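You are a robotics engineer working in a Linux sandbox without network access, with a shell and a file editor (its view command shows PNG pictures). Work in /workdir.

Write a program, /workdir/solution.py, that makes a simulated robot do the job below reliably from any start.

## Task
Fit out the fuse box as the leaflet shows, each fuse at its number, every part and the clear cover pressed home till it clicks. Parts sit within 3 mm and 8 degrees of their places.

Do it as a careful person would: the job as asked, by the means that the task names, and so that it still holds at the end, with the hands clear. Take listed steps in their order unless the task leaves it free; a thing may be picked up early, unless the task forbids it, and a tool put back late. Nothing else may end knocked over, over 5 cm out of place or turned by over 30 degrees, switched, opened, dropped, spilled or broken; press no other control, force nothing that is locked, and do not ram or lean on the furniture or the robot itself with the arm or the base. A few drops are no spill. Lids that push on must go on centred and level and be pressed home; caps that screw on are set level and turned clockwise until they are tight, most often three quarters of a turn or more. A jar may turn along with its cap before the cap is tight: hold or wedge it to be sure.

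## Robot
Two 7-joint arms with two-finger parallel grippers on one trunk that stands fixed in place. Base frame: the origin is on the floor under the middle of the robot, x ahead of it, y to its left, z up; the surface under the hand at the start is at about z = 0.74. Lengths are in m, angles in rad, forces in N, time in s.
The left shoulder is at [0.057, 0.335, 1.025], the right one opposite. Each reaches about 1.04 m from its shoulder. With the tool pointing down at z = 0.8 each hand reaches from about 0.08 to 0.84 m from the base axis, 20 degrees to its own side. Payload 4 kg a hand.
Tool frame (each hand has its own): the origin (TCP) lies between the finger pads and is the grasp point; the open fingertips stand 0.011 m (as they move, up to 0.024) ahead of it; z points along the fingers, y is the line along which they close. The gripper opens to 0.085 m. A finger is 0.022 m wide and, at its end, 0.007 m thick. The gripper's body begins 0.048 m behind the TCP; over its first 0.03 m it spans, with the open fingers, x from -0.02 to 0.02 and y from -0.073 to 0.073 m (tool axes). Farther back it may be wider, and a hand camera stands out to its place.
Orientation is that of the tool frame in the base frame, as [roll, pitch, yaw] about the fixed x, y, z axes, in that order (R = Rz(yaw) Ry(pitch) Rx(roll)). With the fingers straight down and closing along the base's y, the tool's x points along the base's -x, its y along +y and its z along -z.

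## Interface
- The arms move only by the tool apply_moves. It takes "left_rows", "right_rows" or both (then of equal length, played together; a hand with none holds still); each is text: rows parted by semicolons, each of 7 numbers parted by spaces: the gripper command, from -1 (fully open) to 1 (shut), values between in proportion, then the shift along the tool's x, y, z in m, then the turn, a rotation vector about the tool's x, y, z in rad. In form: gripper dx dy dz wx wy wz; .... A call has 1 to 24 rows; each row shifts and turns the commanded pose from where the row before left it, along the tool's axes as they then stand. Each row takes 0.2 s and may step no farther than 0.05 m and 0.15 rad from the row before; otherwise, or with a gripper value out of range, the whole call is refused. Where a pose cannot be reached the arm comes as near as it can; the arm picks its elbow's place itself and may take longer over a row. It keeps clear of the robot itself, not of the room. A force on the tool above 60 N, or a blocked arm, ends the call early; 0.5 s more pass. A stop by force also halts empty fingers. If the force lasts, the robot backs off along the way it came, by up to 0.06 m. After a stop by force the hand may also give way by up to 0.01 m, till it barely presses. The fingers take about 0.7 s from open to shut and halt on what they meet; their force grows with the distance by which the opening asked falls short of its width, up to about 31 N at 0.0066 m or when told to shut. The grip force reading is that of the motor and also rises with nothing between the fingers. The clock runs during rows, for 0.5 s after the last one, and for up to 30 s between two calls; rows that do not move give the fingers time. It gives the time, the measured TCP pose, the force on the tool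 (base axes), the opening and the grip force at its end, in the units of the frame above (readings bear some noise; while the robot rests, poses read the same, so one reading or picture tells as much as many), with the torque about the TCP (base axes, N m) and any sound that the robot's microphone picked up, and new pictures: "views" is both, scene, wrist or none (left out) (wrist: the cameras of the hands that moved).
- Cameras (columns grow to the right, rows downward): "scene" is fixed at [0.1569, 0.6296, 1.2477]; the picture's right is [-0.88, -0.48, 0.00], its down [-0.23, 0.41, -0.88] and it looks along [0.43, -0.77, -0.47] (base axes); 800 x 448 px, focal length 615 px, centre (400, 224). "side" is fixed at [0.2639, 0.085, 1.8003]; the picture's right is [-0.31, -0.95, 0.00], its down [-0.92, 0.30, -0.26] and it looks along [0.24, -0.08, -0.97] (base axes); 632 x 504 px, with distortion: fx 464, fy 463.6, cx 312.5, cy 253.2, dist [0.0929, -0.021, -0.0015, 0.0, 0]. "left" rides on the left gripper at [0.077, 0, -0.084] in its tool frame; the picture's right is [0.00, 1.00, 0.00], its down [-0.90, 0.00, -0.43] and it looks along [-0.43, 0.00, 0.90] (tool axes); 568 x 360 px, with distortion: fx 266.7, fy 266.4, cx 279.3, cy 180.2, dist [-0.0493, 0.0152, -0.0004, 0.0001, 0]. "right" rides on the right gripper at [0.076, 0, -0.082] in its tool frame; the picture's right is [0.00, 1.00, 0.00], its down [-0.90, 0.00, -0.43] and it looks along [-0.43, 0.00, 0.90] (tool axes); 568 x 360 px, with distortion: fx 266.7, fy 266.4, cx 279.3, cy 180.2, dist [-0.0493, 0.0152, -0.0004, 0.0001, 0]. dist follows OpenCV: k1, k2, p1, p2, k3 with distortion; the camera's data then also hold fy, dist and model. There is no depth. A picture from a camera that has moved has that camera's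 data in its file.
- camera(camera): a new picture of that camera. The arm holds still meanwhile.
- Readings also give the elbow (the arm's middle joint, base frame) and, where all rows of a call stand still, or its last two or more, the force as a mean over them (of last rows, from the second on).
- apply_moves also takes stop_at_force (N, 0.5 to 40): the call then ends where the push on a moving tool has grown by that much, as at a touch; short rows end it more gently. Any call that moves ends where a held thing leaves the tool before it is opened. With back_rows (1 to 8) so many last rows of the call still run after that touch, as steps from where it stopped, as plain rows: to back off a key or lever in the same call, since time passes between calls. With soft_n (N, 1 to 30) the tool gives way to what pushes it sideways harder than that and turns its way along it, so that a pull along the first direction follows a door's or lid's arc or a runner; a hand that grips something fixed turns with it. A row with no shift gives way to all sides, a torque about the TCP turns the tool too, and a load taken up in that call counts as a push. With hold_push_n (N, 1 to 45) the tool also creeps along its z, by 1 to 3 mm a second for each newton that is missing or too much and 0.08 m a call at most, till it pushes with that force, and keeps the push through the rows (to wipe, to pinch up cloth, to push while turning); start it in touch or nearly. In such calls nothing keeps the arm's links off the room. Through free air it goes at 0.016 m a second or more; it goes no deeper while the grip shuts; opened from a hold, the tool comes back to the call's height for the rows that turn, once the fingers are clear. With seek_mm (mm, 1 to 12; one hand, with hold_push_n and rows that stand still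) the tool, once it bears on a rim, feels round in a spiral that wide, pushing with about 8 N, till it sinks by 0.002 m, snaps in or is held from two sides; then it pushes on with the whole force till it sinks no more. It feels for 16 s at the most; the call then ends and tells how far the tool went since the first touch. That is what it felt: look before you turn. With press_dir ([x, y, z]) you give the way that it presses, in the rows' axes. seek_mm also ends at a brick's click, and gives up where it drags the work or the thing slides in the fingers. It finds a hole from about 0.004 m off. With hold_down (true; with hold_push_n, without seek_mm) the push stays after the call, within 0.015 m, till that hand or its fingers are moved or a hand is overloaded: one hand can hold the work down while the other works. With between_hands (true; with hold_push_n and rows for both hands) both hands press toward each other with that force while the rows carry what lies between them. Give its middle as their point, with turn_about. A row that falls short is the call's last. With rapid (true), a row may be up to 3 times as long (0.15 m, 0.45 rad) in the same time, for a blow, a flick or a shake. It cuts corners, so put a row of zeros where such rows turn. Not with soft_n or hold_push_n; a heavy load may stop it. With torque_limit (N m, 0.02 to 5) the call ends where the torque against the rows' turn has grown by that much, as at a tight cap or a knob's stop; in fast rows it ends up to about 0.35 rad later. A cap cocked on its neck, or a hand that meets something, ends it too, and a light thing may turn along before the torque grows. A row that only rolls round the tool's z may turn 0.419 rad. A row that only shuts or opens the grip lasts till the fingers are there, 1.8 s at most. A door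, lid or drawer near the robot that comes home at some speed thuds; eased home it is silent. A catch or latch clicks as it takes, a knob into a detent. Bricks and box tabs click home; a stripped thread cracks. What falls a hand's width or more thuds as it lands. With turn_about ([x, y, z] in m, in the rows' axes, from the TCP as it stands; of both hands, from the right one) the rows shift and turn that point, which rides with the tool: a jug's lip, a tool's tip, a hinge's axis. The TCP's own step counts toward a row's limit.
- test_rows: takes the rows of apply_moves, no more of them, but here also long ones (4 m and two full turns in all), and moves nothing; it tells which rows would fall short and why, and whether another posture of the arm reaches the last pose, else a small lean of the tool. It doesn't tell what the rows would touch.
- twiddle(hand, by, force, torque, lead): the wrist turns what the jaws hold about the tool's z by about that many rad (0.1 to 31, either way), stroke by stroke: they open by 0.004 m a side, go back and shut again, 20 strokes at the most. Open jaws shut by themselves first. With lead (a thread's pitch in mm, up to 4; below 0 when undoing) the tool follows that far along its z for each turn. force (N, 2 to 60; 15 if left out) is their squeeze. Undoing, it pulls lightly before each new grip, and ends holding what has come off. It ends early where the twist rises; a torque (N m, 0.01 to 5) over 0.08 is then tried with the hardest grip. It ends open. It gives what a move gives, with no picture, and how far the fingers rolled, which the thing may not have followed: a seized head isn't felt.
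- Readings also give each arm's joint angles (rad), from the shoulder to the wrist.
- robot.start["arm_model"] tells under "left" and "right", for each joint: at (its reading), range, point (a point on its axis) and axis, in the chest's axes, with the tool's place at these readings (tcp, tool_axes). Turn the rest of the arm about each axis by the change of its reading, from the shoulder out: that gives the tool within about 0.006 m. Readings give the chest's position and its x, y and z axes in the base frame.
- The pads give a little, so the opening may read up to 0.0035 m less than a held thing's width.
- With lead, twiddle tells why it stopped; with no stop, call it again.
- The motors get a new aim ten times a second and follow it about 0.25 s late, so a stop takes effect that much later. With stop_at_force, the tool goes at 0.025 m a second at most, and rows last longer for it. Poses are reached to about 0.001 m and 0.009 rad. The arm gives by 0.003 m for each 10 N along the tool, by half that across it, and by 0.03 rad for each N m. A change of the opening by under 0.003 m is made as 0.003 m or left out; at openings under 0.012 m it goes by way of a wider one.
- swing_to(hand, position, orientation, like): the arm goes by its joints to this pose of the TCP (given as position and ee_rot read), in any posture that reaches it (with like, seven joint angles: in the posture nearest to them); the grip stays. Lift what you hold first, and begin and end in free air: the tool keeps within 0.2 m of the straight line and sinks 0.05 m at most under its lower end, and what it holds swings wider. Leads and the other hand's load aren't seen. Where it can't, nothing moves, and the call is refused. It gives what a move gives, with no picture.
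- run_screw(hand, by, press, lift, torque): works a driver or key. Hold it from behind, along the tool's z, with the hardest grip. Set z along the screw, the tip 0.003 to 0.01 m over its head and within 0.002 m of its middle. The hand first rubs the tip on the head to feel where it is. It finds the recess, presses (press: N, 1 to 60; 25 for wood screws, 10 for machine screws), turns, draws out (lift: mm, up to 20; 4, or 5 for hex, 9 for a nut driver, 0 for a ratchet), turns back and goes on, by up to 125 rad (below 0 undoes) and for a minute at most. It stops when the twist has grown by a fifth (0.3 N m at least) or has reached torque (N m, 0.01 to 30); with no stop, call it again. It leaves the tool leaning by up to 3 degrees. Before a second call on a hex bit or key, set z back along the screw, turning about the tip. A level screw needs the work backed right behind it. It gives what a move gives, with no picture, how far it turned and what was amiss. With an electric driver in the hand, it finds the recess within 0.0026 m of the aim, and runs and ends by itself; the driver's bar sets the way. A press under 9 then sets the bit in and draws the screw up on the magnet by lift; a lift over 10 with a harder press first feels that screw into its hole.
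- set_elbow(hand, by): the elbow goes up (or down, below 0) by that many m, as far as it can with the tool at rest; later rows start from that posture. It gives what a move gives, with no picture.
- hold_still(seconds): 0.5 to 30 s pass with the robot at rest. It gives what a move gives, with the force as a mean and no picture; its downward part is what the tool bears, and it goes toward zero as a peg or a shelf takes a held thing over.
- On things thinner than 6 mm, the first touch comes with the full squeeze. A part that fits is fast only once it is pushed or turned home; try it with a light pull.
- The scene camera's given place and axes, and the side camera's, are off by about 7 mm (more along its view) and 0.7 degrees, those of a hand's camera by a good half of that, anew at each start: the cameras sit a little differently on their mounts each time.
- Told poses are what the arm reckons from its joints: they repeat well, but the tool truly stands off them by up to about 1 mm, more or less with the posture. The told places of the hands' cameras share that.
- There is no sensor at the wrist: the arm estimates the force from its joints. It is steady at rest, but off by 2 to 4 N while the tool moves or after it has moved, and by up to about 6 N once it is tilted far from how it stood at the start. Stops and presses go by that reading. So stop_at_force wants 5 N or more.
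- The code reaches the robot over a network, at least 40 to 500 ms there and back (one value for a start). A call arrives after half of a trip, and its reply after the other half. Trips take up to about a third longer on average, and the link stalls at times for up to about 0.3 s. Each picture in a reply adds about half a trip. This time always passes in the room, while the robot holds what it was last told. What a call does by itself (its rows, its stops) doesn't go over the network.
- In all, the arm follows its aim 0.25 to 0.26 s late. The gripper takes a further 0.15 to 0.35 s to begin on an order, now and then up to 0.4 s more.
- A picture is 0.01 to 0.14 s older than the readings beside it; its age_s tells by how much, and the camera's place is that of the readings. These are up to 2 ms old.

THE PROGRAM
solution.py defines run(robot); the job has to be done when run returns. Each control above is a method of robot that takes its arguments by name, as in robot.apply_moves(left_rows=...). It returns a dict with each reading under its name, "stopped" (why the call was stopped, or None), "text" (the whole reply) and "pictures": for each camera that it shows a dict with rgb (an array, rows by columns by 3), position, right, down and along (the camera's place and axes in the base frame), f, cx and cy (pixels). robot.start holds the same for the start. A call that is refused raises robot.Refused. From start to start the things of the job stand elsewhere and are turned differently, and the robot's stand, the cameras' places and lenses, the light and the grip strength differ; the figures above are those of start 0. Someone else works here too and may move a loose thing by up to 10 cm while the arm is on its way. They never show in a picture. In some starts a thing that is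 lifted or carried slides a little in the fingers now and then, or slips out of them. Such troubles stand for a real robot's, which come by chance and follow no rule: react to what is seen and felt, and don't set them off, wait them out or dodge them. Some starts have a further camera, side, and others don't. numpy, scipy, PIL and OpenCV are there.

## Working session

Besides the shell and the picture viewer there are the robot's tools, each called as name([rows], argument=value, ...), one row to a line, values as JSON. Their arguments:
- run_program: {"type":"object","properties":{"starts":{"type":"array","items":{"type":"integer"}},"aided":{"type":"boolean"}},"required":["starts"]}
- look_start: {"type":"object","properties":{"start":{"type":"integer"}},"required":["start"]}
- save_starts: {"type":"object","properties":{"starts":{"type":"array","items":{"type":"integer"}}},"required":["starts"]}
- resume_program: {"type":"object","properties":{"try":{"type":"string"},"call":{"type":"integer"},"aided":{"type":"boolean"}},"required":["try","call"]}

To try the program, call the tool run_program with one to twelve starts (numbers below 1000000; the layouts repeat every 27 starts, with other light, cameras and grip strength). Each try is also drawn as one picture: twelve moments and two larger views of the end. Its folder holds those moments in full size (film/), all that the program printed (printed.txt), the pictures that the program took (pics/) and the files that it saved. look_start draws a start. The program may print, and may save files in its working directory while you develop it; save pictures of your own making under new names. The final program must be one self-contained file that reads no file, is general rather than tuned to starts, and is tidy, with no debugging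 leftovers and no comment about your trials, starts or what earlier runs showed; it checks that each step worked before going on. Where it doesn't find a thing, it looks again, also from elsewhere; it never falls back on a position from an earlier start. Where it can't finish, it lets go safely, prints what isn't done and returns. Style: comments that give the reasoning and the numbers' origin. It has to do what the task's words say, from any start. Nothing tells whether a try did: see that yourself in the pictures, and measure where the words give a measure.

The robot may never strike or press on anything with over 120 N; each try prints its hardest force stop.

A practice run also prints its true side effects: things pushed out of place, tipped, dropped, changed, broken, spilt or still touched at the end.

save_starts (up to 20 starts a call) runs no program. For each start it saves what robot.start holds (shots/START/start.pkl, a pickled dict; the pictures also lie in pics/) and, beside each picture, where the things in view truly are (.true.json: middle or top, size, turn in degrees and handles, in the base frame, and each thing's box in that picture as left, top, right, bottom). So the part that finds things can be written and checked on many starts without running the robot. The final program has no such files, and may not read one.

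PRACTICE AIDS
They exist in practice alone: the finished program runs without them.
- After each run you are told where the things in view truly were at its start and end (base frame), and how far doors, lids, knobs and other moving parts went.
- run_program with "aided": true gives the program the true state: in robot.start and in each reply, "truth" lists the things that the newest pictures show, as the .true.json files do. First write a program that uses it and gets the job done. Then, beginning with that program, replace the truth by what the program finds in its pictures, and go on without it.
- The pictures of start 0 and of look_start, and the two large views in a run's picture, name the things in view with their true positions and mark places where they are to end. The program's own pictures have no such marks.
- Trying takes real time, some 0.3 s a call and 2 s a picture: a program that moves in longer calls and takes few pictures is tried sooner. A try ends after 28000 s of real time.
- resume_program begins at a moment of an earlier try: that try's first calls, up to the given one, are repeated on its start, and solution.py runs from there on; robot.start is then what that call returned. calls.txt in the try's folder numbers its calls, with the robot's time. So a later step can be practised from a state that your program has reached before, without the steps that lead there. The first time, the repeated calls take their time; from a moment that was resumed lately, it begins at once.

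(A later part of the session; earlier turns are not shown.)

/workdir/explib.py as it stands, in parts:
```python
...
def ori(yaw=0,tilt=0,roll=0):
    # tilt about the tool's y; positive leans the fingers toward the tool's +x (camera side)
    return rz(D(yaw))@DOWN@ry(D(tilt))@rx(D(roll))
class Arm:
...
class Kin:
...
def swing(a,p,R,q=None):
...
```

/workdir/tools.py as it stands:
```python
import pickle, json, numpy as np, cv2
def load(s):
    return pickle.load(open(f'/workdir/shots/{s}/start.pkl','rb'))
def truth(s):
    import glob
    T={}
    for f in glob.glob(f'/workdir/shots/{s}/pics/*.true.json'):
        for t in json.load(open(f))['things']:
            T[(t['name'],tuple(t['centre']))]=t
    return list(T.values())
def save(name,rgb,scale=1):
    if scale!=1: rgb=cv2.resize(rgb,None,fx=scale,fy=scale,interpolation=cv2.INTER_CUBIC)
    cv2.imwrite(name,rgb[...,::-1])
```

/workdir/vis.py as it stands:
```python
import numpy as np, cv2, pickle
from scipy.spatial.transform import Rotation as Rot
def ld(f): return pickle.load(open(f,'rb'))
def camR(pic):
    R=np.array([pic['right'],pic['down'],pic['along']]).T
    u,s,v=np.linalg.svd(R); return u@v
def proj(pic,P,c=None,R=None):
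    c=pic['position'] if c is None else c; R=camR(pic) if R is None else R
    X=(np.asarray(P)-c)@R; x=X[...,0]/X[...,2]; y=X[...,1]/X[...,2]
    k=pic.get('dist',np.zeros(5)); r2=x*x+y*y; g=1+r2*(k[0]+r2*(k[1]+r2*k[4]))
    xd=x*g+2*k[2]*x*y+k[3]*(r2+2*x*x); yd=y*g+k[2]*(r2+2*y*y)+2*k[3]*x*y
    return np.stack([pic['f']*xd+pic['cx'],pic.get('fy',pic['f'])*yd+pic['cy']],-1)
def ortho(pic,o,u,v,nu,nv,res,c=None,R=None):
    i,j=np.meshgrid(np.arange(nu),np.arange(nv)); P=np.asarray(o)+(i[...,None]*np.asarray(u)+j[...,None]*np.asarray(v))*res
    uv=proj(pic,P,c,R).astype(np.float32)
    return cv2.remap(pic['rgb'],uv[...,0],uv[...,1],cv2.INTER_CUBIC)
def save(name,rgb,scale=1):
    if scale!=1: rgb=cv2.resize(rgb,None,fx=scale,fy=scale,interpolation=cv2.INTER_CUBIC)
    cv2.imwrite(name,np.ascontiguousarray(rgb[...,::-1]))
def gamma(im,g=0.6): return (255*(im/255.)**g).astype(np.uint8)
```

View /workdir/tmp/a.png

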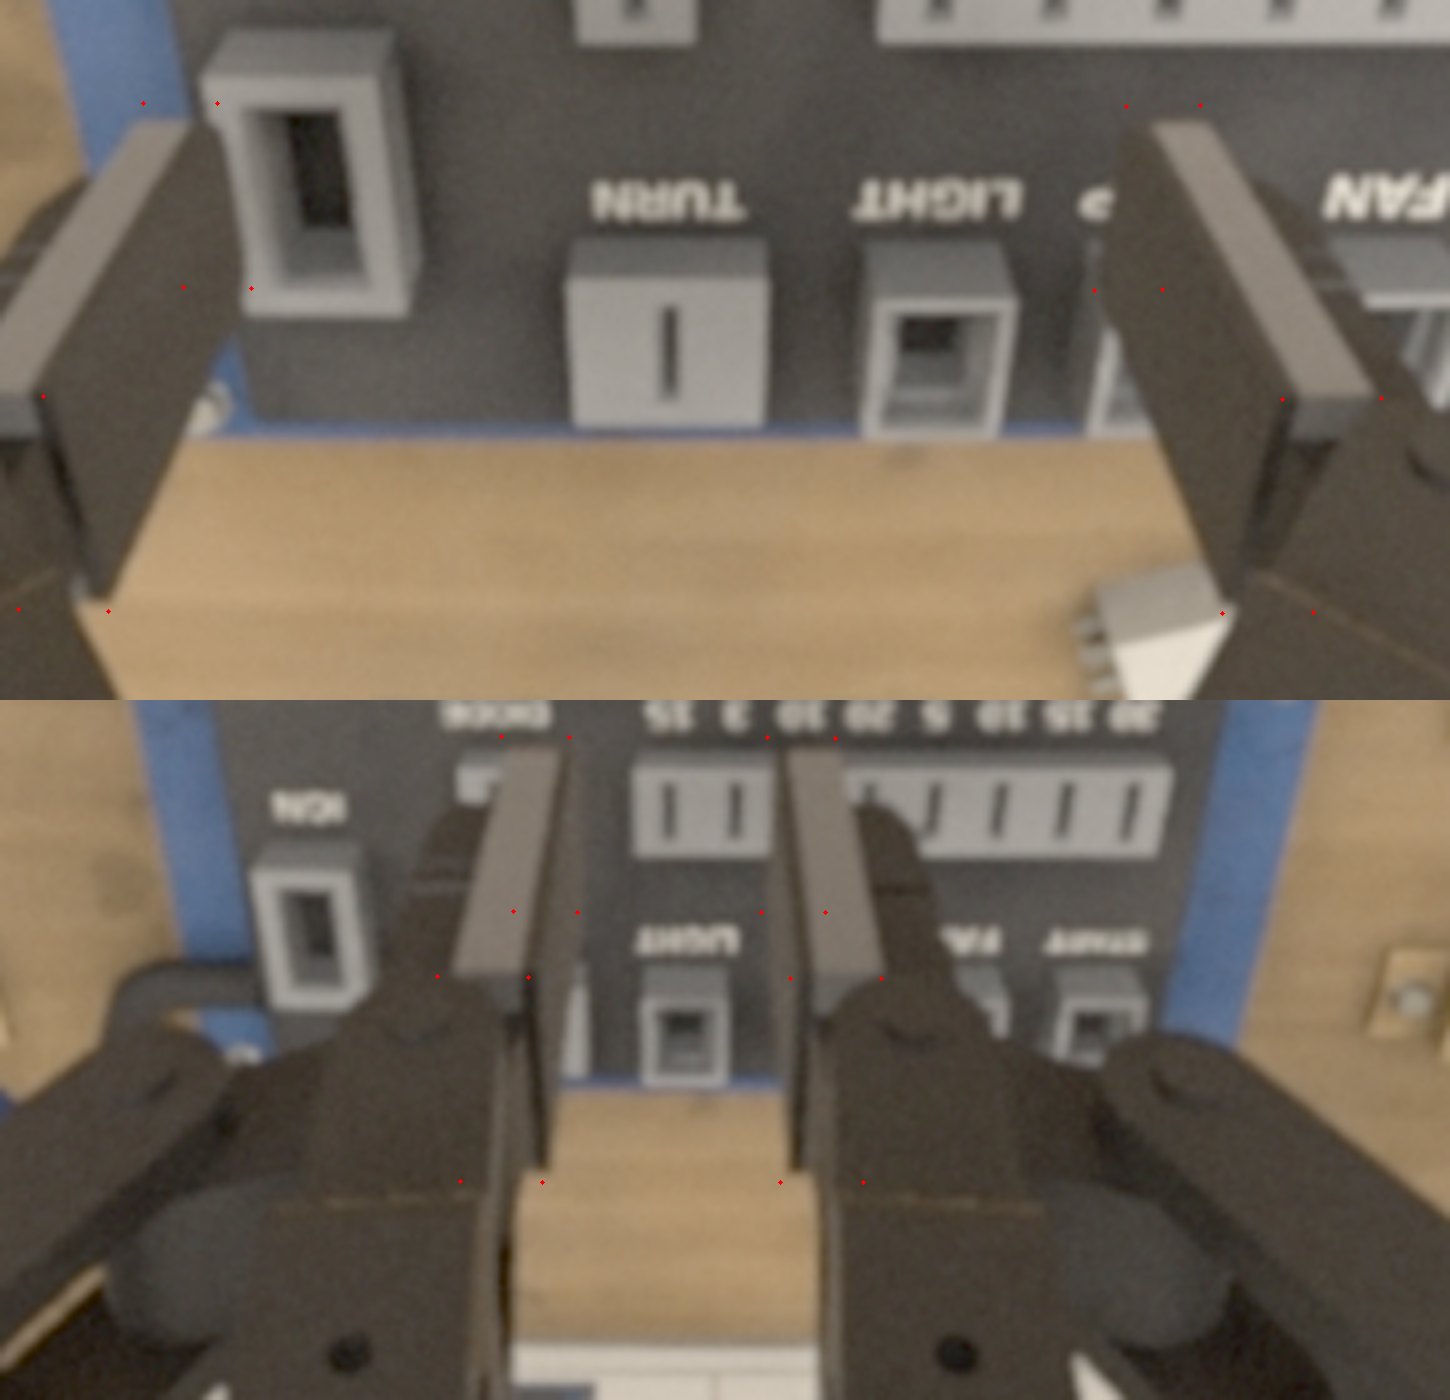

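```bash
mkdir -p /workdir/src; cd /workdir; cat > src/a_base.py <<'E'
import itertools

import cv2
import numpy as np
from scipy.ndimage import map_coordinates
from scipy.spatial.transform import Rotation

MM = 0.001
DEG = np.pi / 180
X, Y, Z = np.eye(3)


# ---------------------------------------------------------------- geometry

def frame(at=(0, 0, 0), turn=(0, 0, 0)):
    """A 4 x 4 pose from a place and a rotation vector."""
    pose = np.eye(4)
    pose[:3, :3] = cv2.Rodrigues(np.array(turn, float))[0]
    pose[:3, 3] = at
    return pose


def inverse(pose):
    back = np.eye(4)
    back[:3, :3] = pose[:3, :3].T
    back[:3, 3] = -pose[:3, 3] @ pose[:3, :3]
    return back


def place(pose, points):
    return np.asarray(points) @ pose[:3, :3].T + pose[:3, 3]


def turn_of(pose):
    return Rotation.from_matrix(pose[:3, :3]).as_rotvec()


def shifted(pose, by):
    return frame(by) @ pose


def nudged(pose, step):
    """The pose after a small step in its own axes: three shifts in mm, three turns in mrad."""
    return pose @ frame(step[:3] * MM, step[3:] * MM)


def apart(a, b):
    """Distance and angle between two poses."""
    return np.linalg.norm(a[:3, 3] - b[:3, 3]), np.linalg.norm(turn_of(inverse(a) @ b))


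def between(a, b, share):
    pose = a @ frame(turn=turn_of(inverse(a) @ b) * share)
    pose[:3, 3] = a[:3, 3] + (b[:3, 3] - a[:3, 3]) * share
    return pose


def unit(vectors):
    return vectors / np.maximum(np.linalg.norm(vectors, axis=-1, keepdims=True), 1e-12)


def pointing_down(at, yaw=0.0, lean=0.0):
    """A tool pose. Yaw 0 has the camera on the robot's side; a lean above 0 swings the fingertips
    away from under the hand toward the side opposite the camera, so that the camera sinks."""
    return frame(at, Z * yaw) @ frame(turn=Y * (np.pi - lean))


class Block:
    """A cuboid: the pose of its middle and its half sizes."""

    CORNERS = np.array(list(itertools.product((-1, 1), repeat=3)))

    def __init__(self, pose, half):
        self.pose, self.half = pose, np.array(half, float)

    @classmethod
    def span(cls, x, y, z):
        """From three ranges in mm."""
        low, high = np.sort([x, y, z]).T * MM
        return cls(frame((low + high) / 2), (high - low) / 2)

    def moved(self, pose):
        return Block(pose @ self.pose, self.half)

    def grown(self, by):
        return Block(self.pose, self.half + by)

    def corners(self):
        return place(self.pose, self.CORNERS * self.half)

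    def distance(self, points):
        """How far the points are outside (below 0: inside)."""
        out = np.abs((points - self.pose[:3, 3]) @ self.pose[:3, :3]) - self.half
        return np.linalg.norm(np.maximum(out, 0), axis=-1) + np.minimum(out.max(-1), 0)

    def hides(self, points, eye):
        """Whether the block stands between the eye and each point."""
        back = inverse(self.pose)
        start = place(back, eye)
        way = place(back, points) - start
        way[np.abs(way) < 1e-9] = 1e-9
        near, far = np.sort([(-self.half - start) / way, (self.half - start) / way], axis=0)
        enter, leave = near.max(-1), far.min(-1)
        return (enter < leave) & (enter < 1) & (leave > 0)


def all_moved(blocks, pose):
    return [block.moved(pose) for block in blocks]
E
cat > src/b_hand.py <<'E'


# ---------------------------------------------------------------- the robot

FULL_OPENING = 0.085


def tip_reach(opening):
    """How far the fingertips stand ahead of the TCP. Each finger rides on a 57.5 mm link, which
    gives the 11 mm (open) and 24 mm (shut) of the data sheet."""
    return np.sqrt(0.0575 ** 2 - (opening / 2 - 0.0056) ** 2) - 0.033


def hand_blocks(opening):
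    """The hand's outline in the tool frame, measured in pictures from the other hand."""
    inner, tip = opening / 2 / MM, tip_reach(opening) / MM
    blocks = []
    for side in (-1, 1):
        blocks += [Block.span((-11, 11), side * np.array([inner, inner + 7.5]), (tip - 38, tip)),
                   Block.span((-8, 8), side * np.array([inner + 7, inner + 13]), (tip - 38, tip - 5)),
                   Block.span((-14, 14), side * np.array([inner, inner + 14]), (tip - 55, tip - 28)),
                   Block.span((-18, 18), side * np.array([inner, inner + 34]), (tip - 65, tip - 40)),
                   Block.span((-20, 20), side * np.array([inner, 75]), (-95, tip - 62))]
    return blocks + [Block.span((-20, 20), (-42, 42), (-100, -48)),       # palm
                     Block.span((-38, 38), (-38, 38), (-310, -98)),       # wrist
                     Block.span((-57, -30), (-18, 18), (-120, -79)),      # plug
                     Block.span((38, 82), (-46, 46), (-163, -138)),       # the arm's own sensor head
                     Block.span((61, 99), (-20, 20), (-117, -83))]        # camera


class Chain:
    """One arm's kinematics, from the model in robot.start."""

    def __init__(self, start, name):
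        model = start["arm_model"][name]
        chest = frame(start["chest position"])
        chest[:3, :3] = np.transpose(start["chest axes"])
        self.rest = np.array(model["at"])
        self.low, self.high = np.transpose(model["range"])
        self.points = place(chest, model["point"])
        self.axes = unit(np.array(model["axis"]) @ chest[:3, :3].T)
        self.tool = chest @ frame(model["tcp"], Rotation.from_matrix(np.transpose(model["tool_axes"])).as_rotvec())

    def forward(self, joints):
        """The tool's pose, and each joint's point and axis."""
        pose, points, axes = np.eye(4), [], []
        for point, axis, angle in zip(self.points, self.axes, joints - self.rest):
            points.append(pose[:3, :3] @ point + pose[:3, 3])
            axes.append(pose[:3, :3] @ axis)
            link = frame(turn=axis * angle)
            link[:3, 3] = point - link[:3, :3] @ point
            pose = pose @ link
        return pose @ self.tool, np.array(points), np.array(axes)

    def solve(self, goal, joints, margin=0.12):
        """Joint angles near the given ones that reach the goal, a margin inside their ranges, or None."""
        low, high = self.low + margin, self.high - margin
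        joints = np.clip(joints, low, high)
        for _ in range(40):
            pose, points, axes = self.forward(joints)
            miss = np.r_[goal[:3, 3] - pose[:3, 3], 0.3 * cv2.Rodrigues(goal[:3, :3] @ pose[:3, :3].T)[0].ravel()]
            if np.linalg.norm(miss) < 0.0005:
                return joints
            slope = np.vstack([np.cross(axes, pose[:3, 3] - points).T, 0.3 * axes.T])
            for _ in range(2):
                step = slope.T @ np.linalg.solve(slope @ slope.T + 1e-4 * np.eye(6), miss)
                slope = slope * ~((joints <= low) & (step < 0) | (joints >= high) & (step > 0))
            joints = np.clip(joints + step * min(1, 0.5 / max(np.abs(step).max(), 1e-9)), low, high)
        return None
E
cat > src/c_see.py <<'E'


# ---------------------------------------------------------------- pictures

class View:
    """A picture from a hand's camera, with the lens and the pose that belong to it."""

    def __init__(self, picture, hand):
        self.rgb = picture["rgb"].astype(np.float32)
        self.size = np.array(self.rgb.shape[1::-1])
        self.focal = np.array([picture["f"], picture.get("fy", picture["f"])])
        self.centre = np.array([picture["cx"], picture["cy"]])
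        self.dist = np.array(picture.get("dist", np.zeros(5)), float)
        axes = np.transpose([picture["right"], picture["down"], picture["along"]])
        self.told = frame(picture["position"], Rotation.from_matrix(axes).as_rotvec())
        self.hand, self.tool, self.opening = hand, hand.pose, hand.opening
        self.slack = np.zeros(6)    # how far the arm truly stood off its told pose

    @property
    def pose(self):
        return nudged(nudged(self.told, self.hand.mount), self.slack)

    @property
    def eye(self):
        return self.pose[:3, 3]

    def pixels(self, points):
        local = place(inverse(self.pose), points)
        # Points behind the camera or far out of view are kept out of the picture.
        flat = np.clip(local[..., :2] / np.maximum(local[..., 2:], 1e-6), -2, 2)
        x, y = flat[..., 0], flat[..., 1]
        k1, k2, p1, p2, k3 = self.dist
        r2 = x * x + y * y
        swell = 1 + r2 * (k1 + r2 * (k2 + r2 * k3))
        bent = np.stack([x * swell + 2 * p1 * x * y + p2 * (r2 + 2 * x * x),
                         y * swell + 2 * p2 * x * y + p1 * (r2 + 2 * y * y)], -1)
        return bent * self.focal + self.centre

    def on_level(self, pixels, z):
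        """Where the rays of these pixels meet the level plane at height z."""
        flat = (np.reshape(pixels, (-1, 1, 2)) - self.centre) / self.focal
        flat = cv2.undistortPoints(flat, np.eye(3), self.dist).reshape(-1, 2)
        rays = np.c_[flat, np.ones(len(flat))] @ self.pose[:3, :3].T
        return self.eye + rays * ((z - self.eye[2]) / np.minimum(rays[:, 2:], -1e-3))

    def sees(self, points, blocks=(), border=6):
        """Whether each point is in the picture and hidden neither by this hand nor by the blocks."""
        pixels = self.pixels(points)
        seen = ((pixels > border) & (pixels < self.size - 1 - border)).all(-1)
        own = [block.grown(0.7 * MM) for block in all_moved(hand_blocks(self.opening)[:-3], self.tool)]
        eye = self.eye
        for block in [*own, *blocks]:
            seen &= ~block.hides(points, eye)
        return seen

    def colours(self, pixels):
        rows, columns = pixels[..., 1], pixels[..., 0]
        return np.stack([map_coordinates(self.rgb[..., k], [rows, columns], order=1, mode="nearest")
                         for k in range(3)], -1)


class Edges:
    """Points on a model's edges, each with the edge's direction, the way out of the model, and
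    whether it is brighter (1) or darker (-1) inside than outside (0: not known)."""

    def __init__(self, table):
        self.table = np.reshape(table, (-1, 10))
        self.points, self.along, self.out = self.table[:, :3], self.table[:, 3:6], self.table[:, 6:9]
        self.sign = self.table[:, 9]

    @staticmethod
    def line(a, b, out, sign=0, pitch=1.5 * MM):
        # The last 0.8 mm at each end are left out, since the blur rounds the corners.
        length = np.linalg.norm(b - a)
        count = int(np.clip((length - 1.6 * MM) / pitch + 1, 1, 24))
        along = (b - a) / length
        steps = ((np.arange(count) + 0.5) / count - 0.5) * max(length - 1.6 * MM, 0)
        return [np.r_[(a + b) / 2 + along * step, along, out, sign] for step in steps]

    @classmethod
    def rim(cls, x, y, z, half_x, half_y, sign):
        """A level rectangle, in mm."""
        middle, rows = np.array([x, y, z]) * MM, []
        for out, reach, along in ((X, half_x, Y * half_y), (Y, half_y, X * half_x)):
            for side in (-1, 1):
                at = middle + side * out * reach * MM
                rows += cls.line(at - along * MM, at + along * MM, side * out, sign, 3 * MM)
        return rows

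    def only(self, keep):
        return Edges(self.table[keep])

    def in_picture(self, view, pose):
        """Pixel and outward normal of each point."""
        pixels, ahead, outside = view.pixels(place(pose, [self.points, self.points + self.along * MM,
                                                          self.points + self.out * MM]))
        normals = unit(ahead - pixels)[:, ::-1] * (-1, 1)
        return pixels, normals * np.where(((outside - pixels) * normals).sum(1) < 0, -1, 1)[:, None]


def steps_across(view, pixels, normals, sign, offsets):
    """How sharply the colour changes across each edge point, at these offsets (pixels) from it."""
    spots = pixels[:, None] + normals[:, None] * offsets[:, None]
    across = normals[:, None] * 0.75
    along = across[..., ::-1] * (-1, 1)
    change = sum(view.colours(spots - across + k * along) - view.colours(spots + across + k * along)
                 for k in (-1, 0, 1)) / 3
    grey = change.mean(-1)
    # Hue counts double where the sign isn't known: shadows change the brightness alone.
    either = np.sqrt(grey ** 2 + 4 * change.var(-1))
    return np.where(sign[:, None] == 0, either, grey * sign[:, None])


def snap(view, pose, edges, reach):
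    """Moves each edge point to the sharpest step within reach (pixels). Gives the points, the
    pixels found, their normals and a weight that is 0 where no step shows."""
    pixels, normals = edges.in_picture(view, pose)
    offsets = np.arange(-reach, reach + 0.01, 0.25)
    steps = steps_across(view, pixels, normals, edges.sign, offsets)
    steps = cv2.GaussianBlur(steps, (9, 1), 2, borderType=cv2.BORDER_REPLICATE) if len(steps) else steps
    peaks = (steps[:, 1:-1] >= steps[:, :-2]) & (steps[:, 1:-1] > steps[:, 2:])
    liked = peaks * steps[:, 1:-1] * np.exp(-0.5 * (offsets[1:-1] / reach) ** 2)
    best, rows = liked.argmax(1) + 1, np.arange(len(steps))
    before, top, after = (steps[rows, best + k] for k in (-1, 0, 1))
    fine = np.clip(0.5 * (before - after) / np.minimum(before - 2 * top + after, -1e-6), -1, 1)
    weight = np.clip((top - 2) / 8, 0, 1) * (liked.max(1) > 0)      # grain is about 2 grey levels
    return edges.points, pixels + normals * (offsets[best] + 0.25 * fine)[:, None], normals, weight


def adjust(sightings, unknowns, spreads, reaches):
    """Fits the unknowns (arrays, changed in place) to the edges in the pictures.

    sightings() lists (view, function that gives the model's pose, edges). Each unknown is drawn
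    toward 0 by its spread. Gives, for each sighting, the share of its edge points that fit."""
    spreads = np.concatenate(spreads).astype(float)
    slots = [(array, k) for array in unknowns for k in range(len(array))]
    for reach in reaches:
        found = [(view, pose, snap(view, pose(), edges, reach)) for view, pose, edges in sightings()]
        weight = np.concatenate([marks[3] for _, _, marks in found])

        def misses():
            return np.concatenate([((view.pixels(place(pose(), points)) - pixels) * normals).sum(1)
                                   for view, pose, (points, pixels, normals, _) in found])

        miss, slope = misses(), []
        for array, k in slots:
            array[k] += 0.01
            slope.append((misses() - miss) / 0.01)
            array[k] -= 0.01
        slope, now, step = np.transpose(slope), np.concatenate(unknowns), np.zeros(len(slots))
        for width in reach / np.array([2, 3, 4, 5]):
            # Neighbouring points err together, so each counts as good to one pixel only.
            trust = weight / (1 + ((miss + slope @ step) / width) ** 2)
            step = -np.linalg.solve(slope.T @ (slope * trust[:, None]) + np.diag(spreads ** -2),
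                                    slope.T @ (trust * miss) + now / spreads ** 2)
        for (array, k), change in zip(slots, step):
            array[k] += change
    good = (np.abs(misses()) < 0.7) & (weight > 0.2)
    ends = np.cumsum([len(marks[3]) for _, _, marks in found])
    return [part.mean() if len(part) else 0.0 for part in np.split(good, ends[:-1])]
E
cat > src/d_box.py <<'E'


# ---------------------------------------------------------------- the fuse box

# Sizes in mm, measured in close pictures. The box's frame has its origin in the middle of the top
# of the fuse block, x toward the relays and y toward the 30 A end.
TABLE_BELOW = 31 * MM
FUSE_SLOTS = [(0, 56 - 16 * k, 0) for k in range(8)]
RELAY_SOCKETS = [(68, 56 - 36 * k, 6) for k in range(4)]
FLASHER_SLOT, IGNITER_SOCKET, DIODE_SLOT = (68, -94, 2), (36, -146, 5), (0, -98, 0)
PLATE = Block.span((-39, 111), (-192, 108), (-31, -21))
# Each socket: the middle of its top, and the half sizes of its outside and of its hole.
SOCKETS = ([((0, 0, 0), (12.35, 64.35), None)] + [(at, None, (8.5, 1.7)) for at in FUSE_SLOTS]
           + [(at, (14.65, 10.9), (12.0, 8.35)) for at in RELAY_SOCKETS]
           + [(FLASHER_SLOT, (15.35, 15.35), (9.9, 1.65)), (IGNITER_SOCKET, (21.3, 12.3), (15.9, 7.3)),
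              (DIODE_SLOT, (12.35, 8.3), (8.5, 1.7))])
BOX_EDGES = Edges([row for at, *halves in SOCKETS for half, sign in zip(halves, (1, -1)) if half
                   for row in Edges.rim(*at, *half, sign)])
E
cat > build.sh <<'E'
#!/bin/bash
cd /workdir; cat src/*.py > core.py
E
chmod +x build.sh; ./build.sh; cat > t_cal.py <<'E'
from core import *
import pickle,time
class H: pass
def mkview(f,h):
    d=pickle.load(open(f,'rb')); h.pose=np.eye(4); h.pose[:3,:3]=d['R']; h.pose[:3,3]=d['p']; h.opening=d['w']; return View(d['pic'],h)
np.set_printoptions(suppress=True,precision=2,linewidth=150)
if __name__=='__main__':
  for ks,m0 in [([0,5,7,10,12,14],[1,2,-9,0,0,0]),([1,2,3,4,6,8,9,11,13],[1,2,-9,0,0,0]),([0,7,12],[1,2,-9,0,0,0]),([23,24,25],[0,0,0,0,0,0])]:
    h=H(); h.mount=np.array(m0,float); V=[mkview(f'runs/005_start0/box{k:02d}.pkl',h) for k in ks]
    B0=frame([.5465,-.068,.771]); b=np.zeros(6); t=time.time()
    pose=lambda: nudged(B0,b)
    s=lambda:[(v,pose,BOX_EDGES.only(v.sees(place(pose(),BOX_EDGES.points)))) for v in V]
    print(np.array(adjust(s,[b,h.mount],[[20,20,20,2,2,50],[5,5,10,10,10,10]],[8,6,4,3])))
    print(np.array(adjust(s,[b,h.mount]+[v.slack for v in V],[[20,20,20,2,2,50],[5,5,10,10,10,10]]+[[.4,.4,.4,1.5,1.5,1.5]]*len(V),[2,1.5])),time.time()-t)
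    print(b,h.mount); print(np.array([v.slack for v in V]))
E
python3 t_cal.py
```

```text
[0.9  0.84 0.93 0.93 0.96 0.93]
[0.95 0.92 0.91 0.93 0.96 0.94] 0.9590656757354736
[ 0.25  0.02 -0.3  -1.23  0.09  0.7 ] [  2.07   3.42 -12.38  -8.16   3.65  -3.71]
[[ 0.14  0.13 -0.08 -0.35  0.49  0.69]
 [-0.18 -0.09  0.07  0.1  -0.52 -0.81]
 [ 0.05  0.02 -0.14 -0.35  0.18  0.28]
 [ 0.11  0.1   0.13 -0.14  0.38  0.13]
 [-0.03 -0.11 -0.05  0.39 -0.56 -0.53]
 [-0.07 -0.02  0.06  0.16  0.11  0.15]]
[0.96 0.93 0.93 0.93 0.93 0.9  0.82 0.95 0.89]
[0.94 0.93 0.94 0.92 0.95 0.95 0.84 0.95 0.92] 1.0693888664245605
[ 0.35 -0.   -0.25 -0.86  0.61 -1.49] [  2.03   3.05 -12.47 -10.22   3.72  -1.25]
[[ 0.08 -0.05 -0.16 -0.08 -0.14  0.11]
 [ 0.02 -0.09  0.1  -0.14 -0.01 -0.18]
 [-0.2  -0.08  0.09 -0.03 -0.26  0.42]
 [ 0.   -0.01  0.09  0.25 -0.39 -0.12]
 [ 0.07  0.08  0.13 -0.3   0.31  0.44]
 [-0.03  0.17 -0.08 -0.61  0.18 -0.2 ]
 [-0.02  0.07 -0.21  0.25  0.18 -0.29]
 [ 0.03 -0.04 -0.03 -0.1  -0.05 -0.17]
 [ 0.06 -0.02  0.05  0.53  0.26 -0.04]]
[0.95 0.93 0.97]
[0.95 0.91 0.96] 0.326831579208374
[ 0.26 -0.06 -0.02 -1.17 -0.06 -4.23] [  2.29   3.53 -12.78  -8.25   2.56   1.22]
[[ 0.05  0.03 -0.01 -0.04  0.22  0.59]
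 [-0.01 -0.05 -0.09 -0.16  0.    0.12]
 [-0.03  0.04  0.08  0.01 -0.17 -0.68]]
[0.89 0.92 0.84]
[0.88 0.91 0.83] 0.39949750900268555
[ 1.07 -0.51  2.45 -0.77 -0.26  0.13] [-0.52 -1.41 -5.22 -5.89 -1.89  7.36]
[[ 0.09  0.08 -0.08 -0.39  0.27  0.23]
 [ 0.09 -0.07  0.05 -0.01 -0.11 -0.47]
 [-0.19 -0.03  0.02  0.26 -0.2   0.4 ]]
```

```bash
cd /workdir; python3 - <<'E'
from tools import load,truth
from vis import *
ims=[]
for s in range(27):
    d=load(s); pic=d['pictures']['side']
    im=ortho(pic,[1.0,0.6,0.75],[0,-1,0],[-1,0,0],468,280,0.003).copy()
    for y in range(-6,7,2): x=int((0.6-y/10)/0.003); cv2.line(im,(x,0),(x,279),(255,255,255) if y==0 else (90,200,90),1)
    for y in (3,5,7,9): x=int((1-y/10)/0.003); cv2.line(im,(0,x),(467,x),(90,200,90),1)
    cv2.putText(im,str(s),(4,20),0,0.7,(255,255,0),2); ims.append(im)
ims.append(ims[0]*0)
save('tmp/a.png',np.vstack([np.hstack(ims[i:i+4]) for i in range(0,28,4)]))
E
```

```text
(no output)
```

View /workdir/tmp/a.png

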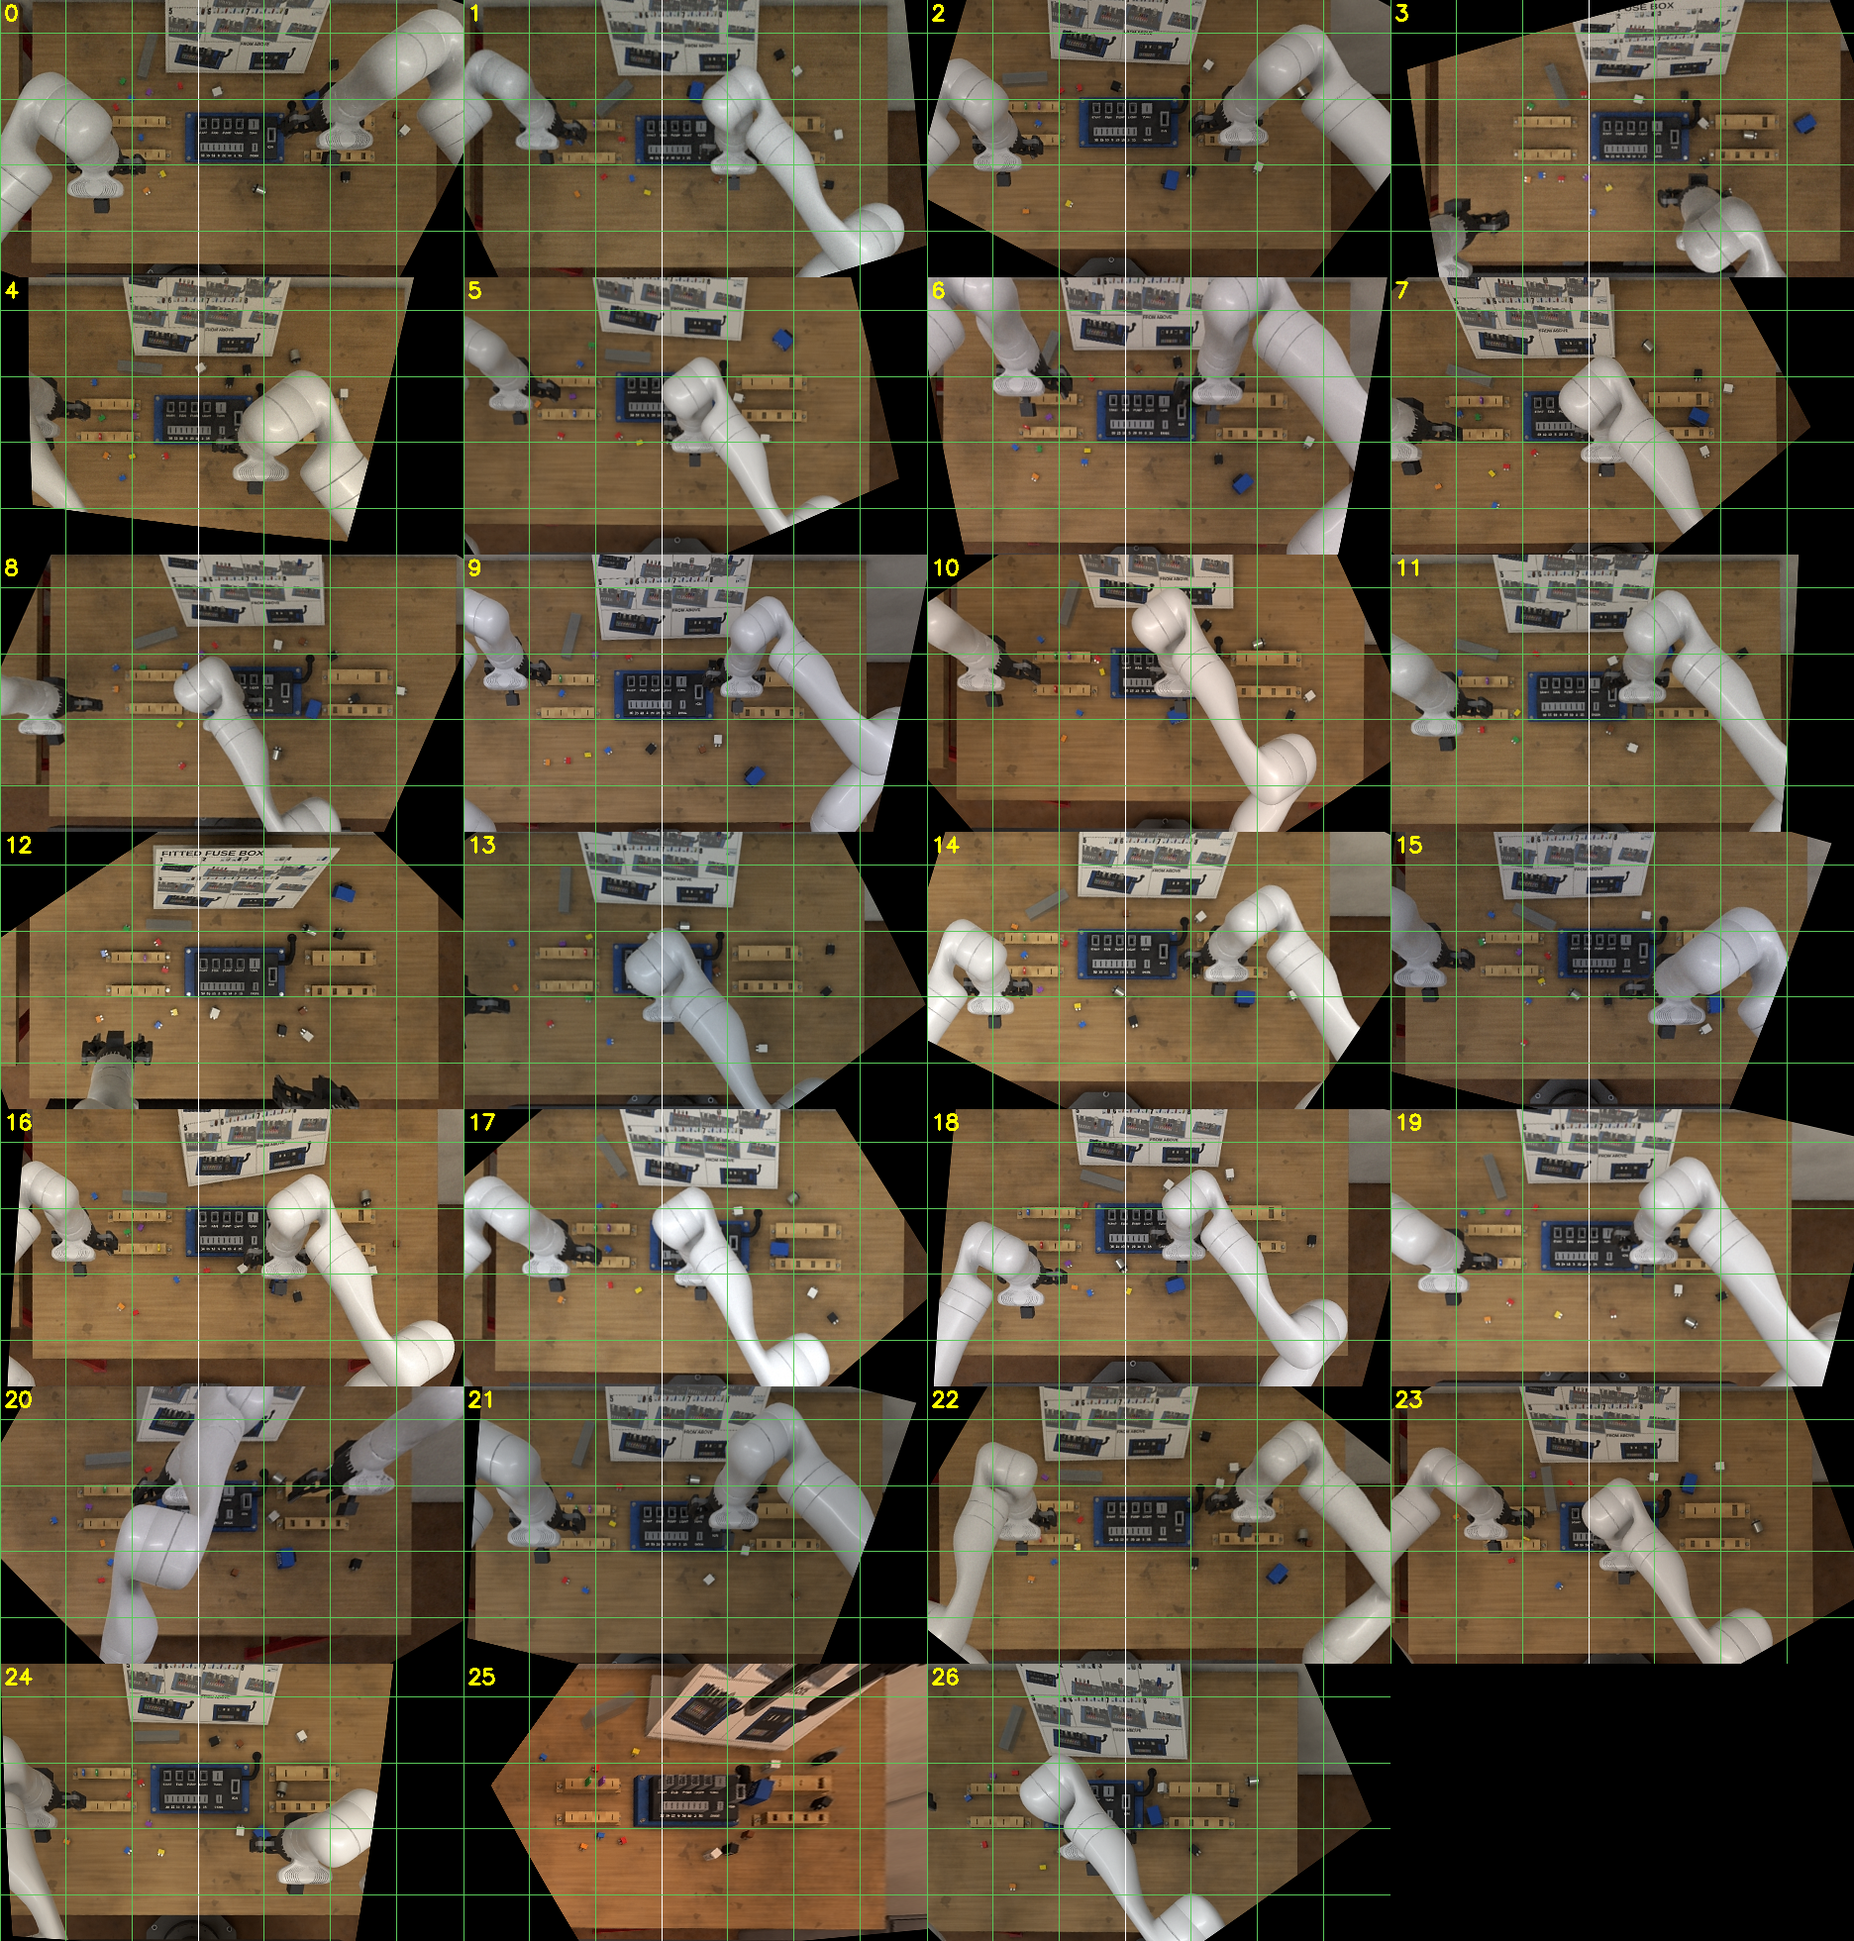

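```bash
cd /workdir; cat > solution.py <<'E'
import sys; sys.path.insert(0,'/workdir')
from explib import *
def run(robot):
    R=Arm(robot,'right')
    t=time.time()
    k=Kin(robot.start,'right'); q0=np.array(R.q)
    o=ori(-90,-60); p=np.array([0.42,-0.15,0.85]); q=k.best(p,o,q0); print(q0,q)
    r=swing(R,p,o,q); print(time.time()-t, r['text'][:300]); q1=np.array(R.q)
    o=ori(90,30); p=np.array([0.55,-0.1,0.86]); q=k.best(p,o,q1); t=time.time()
    r=swing(R,p,o,q); print(time.time()-t); q2=np.array(R.q)
    pickle.dump((q0,q1,q2),open('q.pkl','wb'))
E
```

```text
(no output)
```

run_program(starts=[0])

```text
start 0: the program ran to its end; ended at 16 s after 2 calls; force stops 0; side effects: none; picture: runs/006_start0/film.png
truly, at the start (base frame, m): green thirty amp fuse middle [0.756, 0.234, 0.743], turned 56.0 degrees; blue fifteen amp fuse middle [0.583, 0.177, 0.743], turned 93.0 degrees; red ten amp fuse middle [0.741, 0.06, 0.743], turned 106.0 degrees; orange five amp fuse middle [0.42, 0.156, 0.743], turned -147.0 degrees; yellow twenty amp fuse middle [0.471, 0.11, 0.743], turned 118.0 degrees; red ten amp fuse middle [0.677, 0.249, 0.743], turned -59.0 degrees; purple three amp fuse middle [0.72, 0.149, 0.743], turned -118.0 degrees; blue fifteen amp fuse middle [0.7, 0.206, 0.743], turned 154.0 degrees; black relay middle [0.464, -0.447, 0.747], turned 179.0 degrees; white relay middle [0.721, -0.059, 0.747], turned -70.0 degrees; white relay middle [0.604, -0.62, 0.747], turned 140.0 degrees; black relay middle [0.808, -0.41, 0.747], turned 4.0 degrees; round flasher middle [0.424, -0.183, 0.754], turned -113.0 degrees; brown diode middle [0.658, -0.603, 0.745], turned -16.0 degrees; blue igniter middle [0.699, -0.345,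 0.752], turned 26.0 degrees; clear fuse cover middle [0.824, 0.155, 0.753], turned 166.0 degrees
truly, at the end (base frame, m): green thirty amp fuse middle [0.756, 0.234, 0.743], turned 56.0 degrees; blue fifteen amp fuse middle [0.583, 0.177, 0.743], turned 93.0 degrees; red ten amp fuse middle [0.741, 0.06, 0.743], turned 106.0 degrees; orange five amp fuse middle [0.42, 0.156, 0.743], turned -147.0 degrees; yellow twenty amp fuse middle [0.471, 0.11, 0.743], turned 118.0 degrees; red ten amp fuse middle [0.677, 0.249, 0.743], turned -59.0 degrees; purple three amp fuse middle [0.72, 0.149, 0.743], turned -118.0 degrees; blue fifteen amp fuse middle [0.7, 0.206, 0.743], turned 154.0 degrees; black relay middle [0.464, -0.447, 0.747], turned 179.0 degrees; white relay middle [0.721, -0.059, 0.747], turned -70.0 degrees; white relay middle [0.604, -0.62, 0.747], turned 140.0 degrees; black relay middle [0.808, -0.41, 0.747], turned 4.0 degrees; round flasher middle [0.424, -0.183, 0.754], turned -113.0 degrees; brown diode middle [0.658, -0.603, 0.745], turned -16.0 degrees; blue igniter middle [0.699, -0.345, 0.752], turned 26.0 degrees; clear fuse cover middle [0.824, 0.155, 0.753], turned 166.0 degrees
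[-0.318  0.51  -0.962  1.363  0.414  1.478  2.522] [1.06067328 1.05496352 0.31708791 1.37029944 0.3927489  1.56363174
 0.61343033]
swing [ 0.42 -0.15  0.85] err [ 0.     -0.0002  0.0005] [ 0.0014 -0.0012 -0.0024] q [1.06 1.05 0.32 1.37 0.39 1.56 0.61] [1.05 1.05 0.3  1.37 0.4  1.56 0.6 ] 6.6 None
7.308889150619507 clock: 6.6
left_position: [0.4111, 0.2055, 1.0807]
left_ee_rot: [3.14, 0.002, 3.14]
left_wrist_force: [0.5, -0.8, 0.7]
left_torque: [0.16, 0.13, -0.01]
left_gripper_width: 0.0851
left_finger_force: 0.1
left_joint angles: [-0.524, 0.33, -1.171, 1.562, 0.307, 1.452, 2.477]
left_elbow: [0.1679, 0.4029,
swing [ 0.55 -0.1   0.86] err [ 0.0001 -0.0004 -0.0001] [0.0037 0.0016 0.0016] q [ 0.94  1.    0.63  1.1  -0.06  1.4  -2.05] [ 0.94  1.01  0.63  1.1  -0.07  1.41 -2.04] 15.4 None
9.320717811584473
```

```bash
cd /workdir; ls runs/006_start0/film; python3 - <<'E'
from vis import *
from explib import Kin
from tools import load
import glob
d=load(0); k=Kin(d,'right'); q0,q1,q2=ld('runs/006_start0/q.pkl'); ims=[]
for f in sorted(glob.glob('runs/006_start0/film/*.png')):
    im=cv2.imread(f)[...,::-1].copy(); ims.append(im)
print(ims[0].shape)
save('tmp/a.png',np.vstack([np.hstack([cv2.resize(i,(470,int(470*i.shape[0]/i.shape[1]))) for i in ims[j:j+4]]) for j in (0,4,8)]))
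E
```

```text
00_0s.png
01_0s.png
02_7s.png
03_7s.png
04_7s.png
05_7s.png
06_15s.png
07_15s.png
08_15s.png
09_15s.png
10_16s.png
11_16s.png
(400, 640, 3)
```

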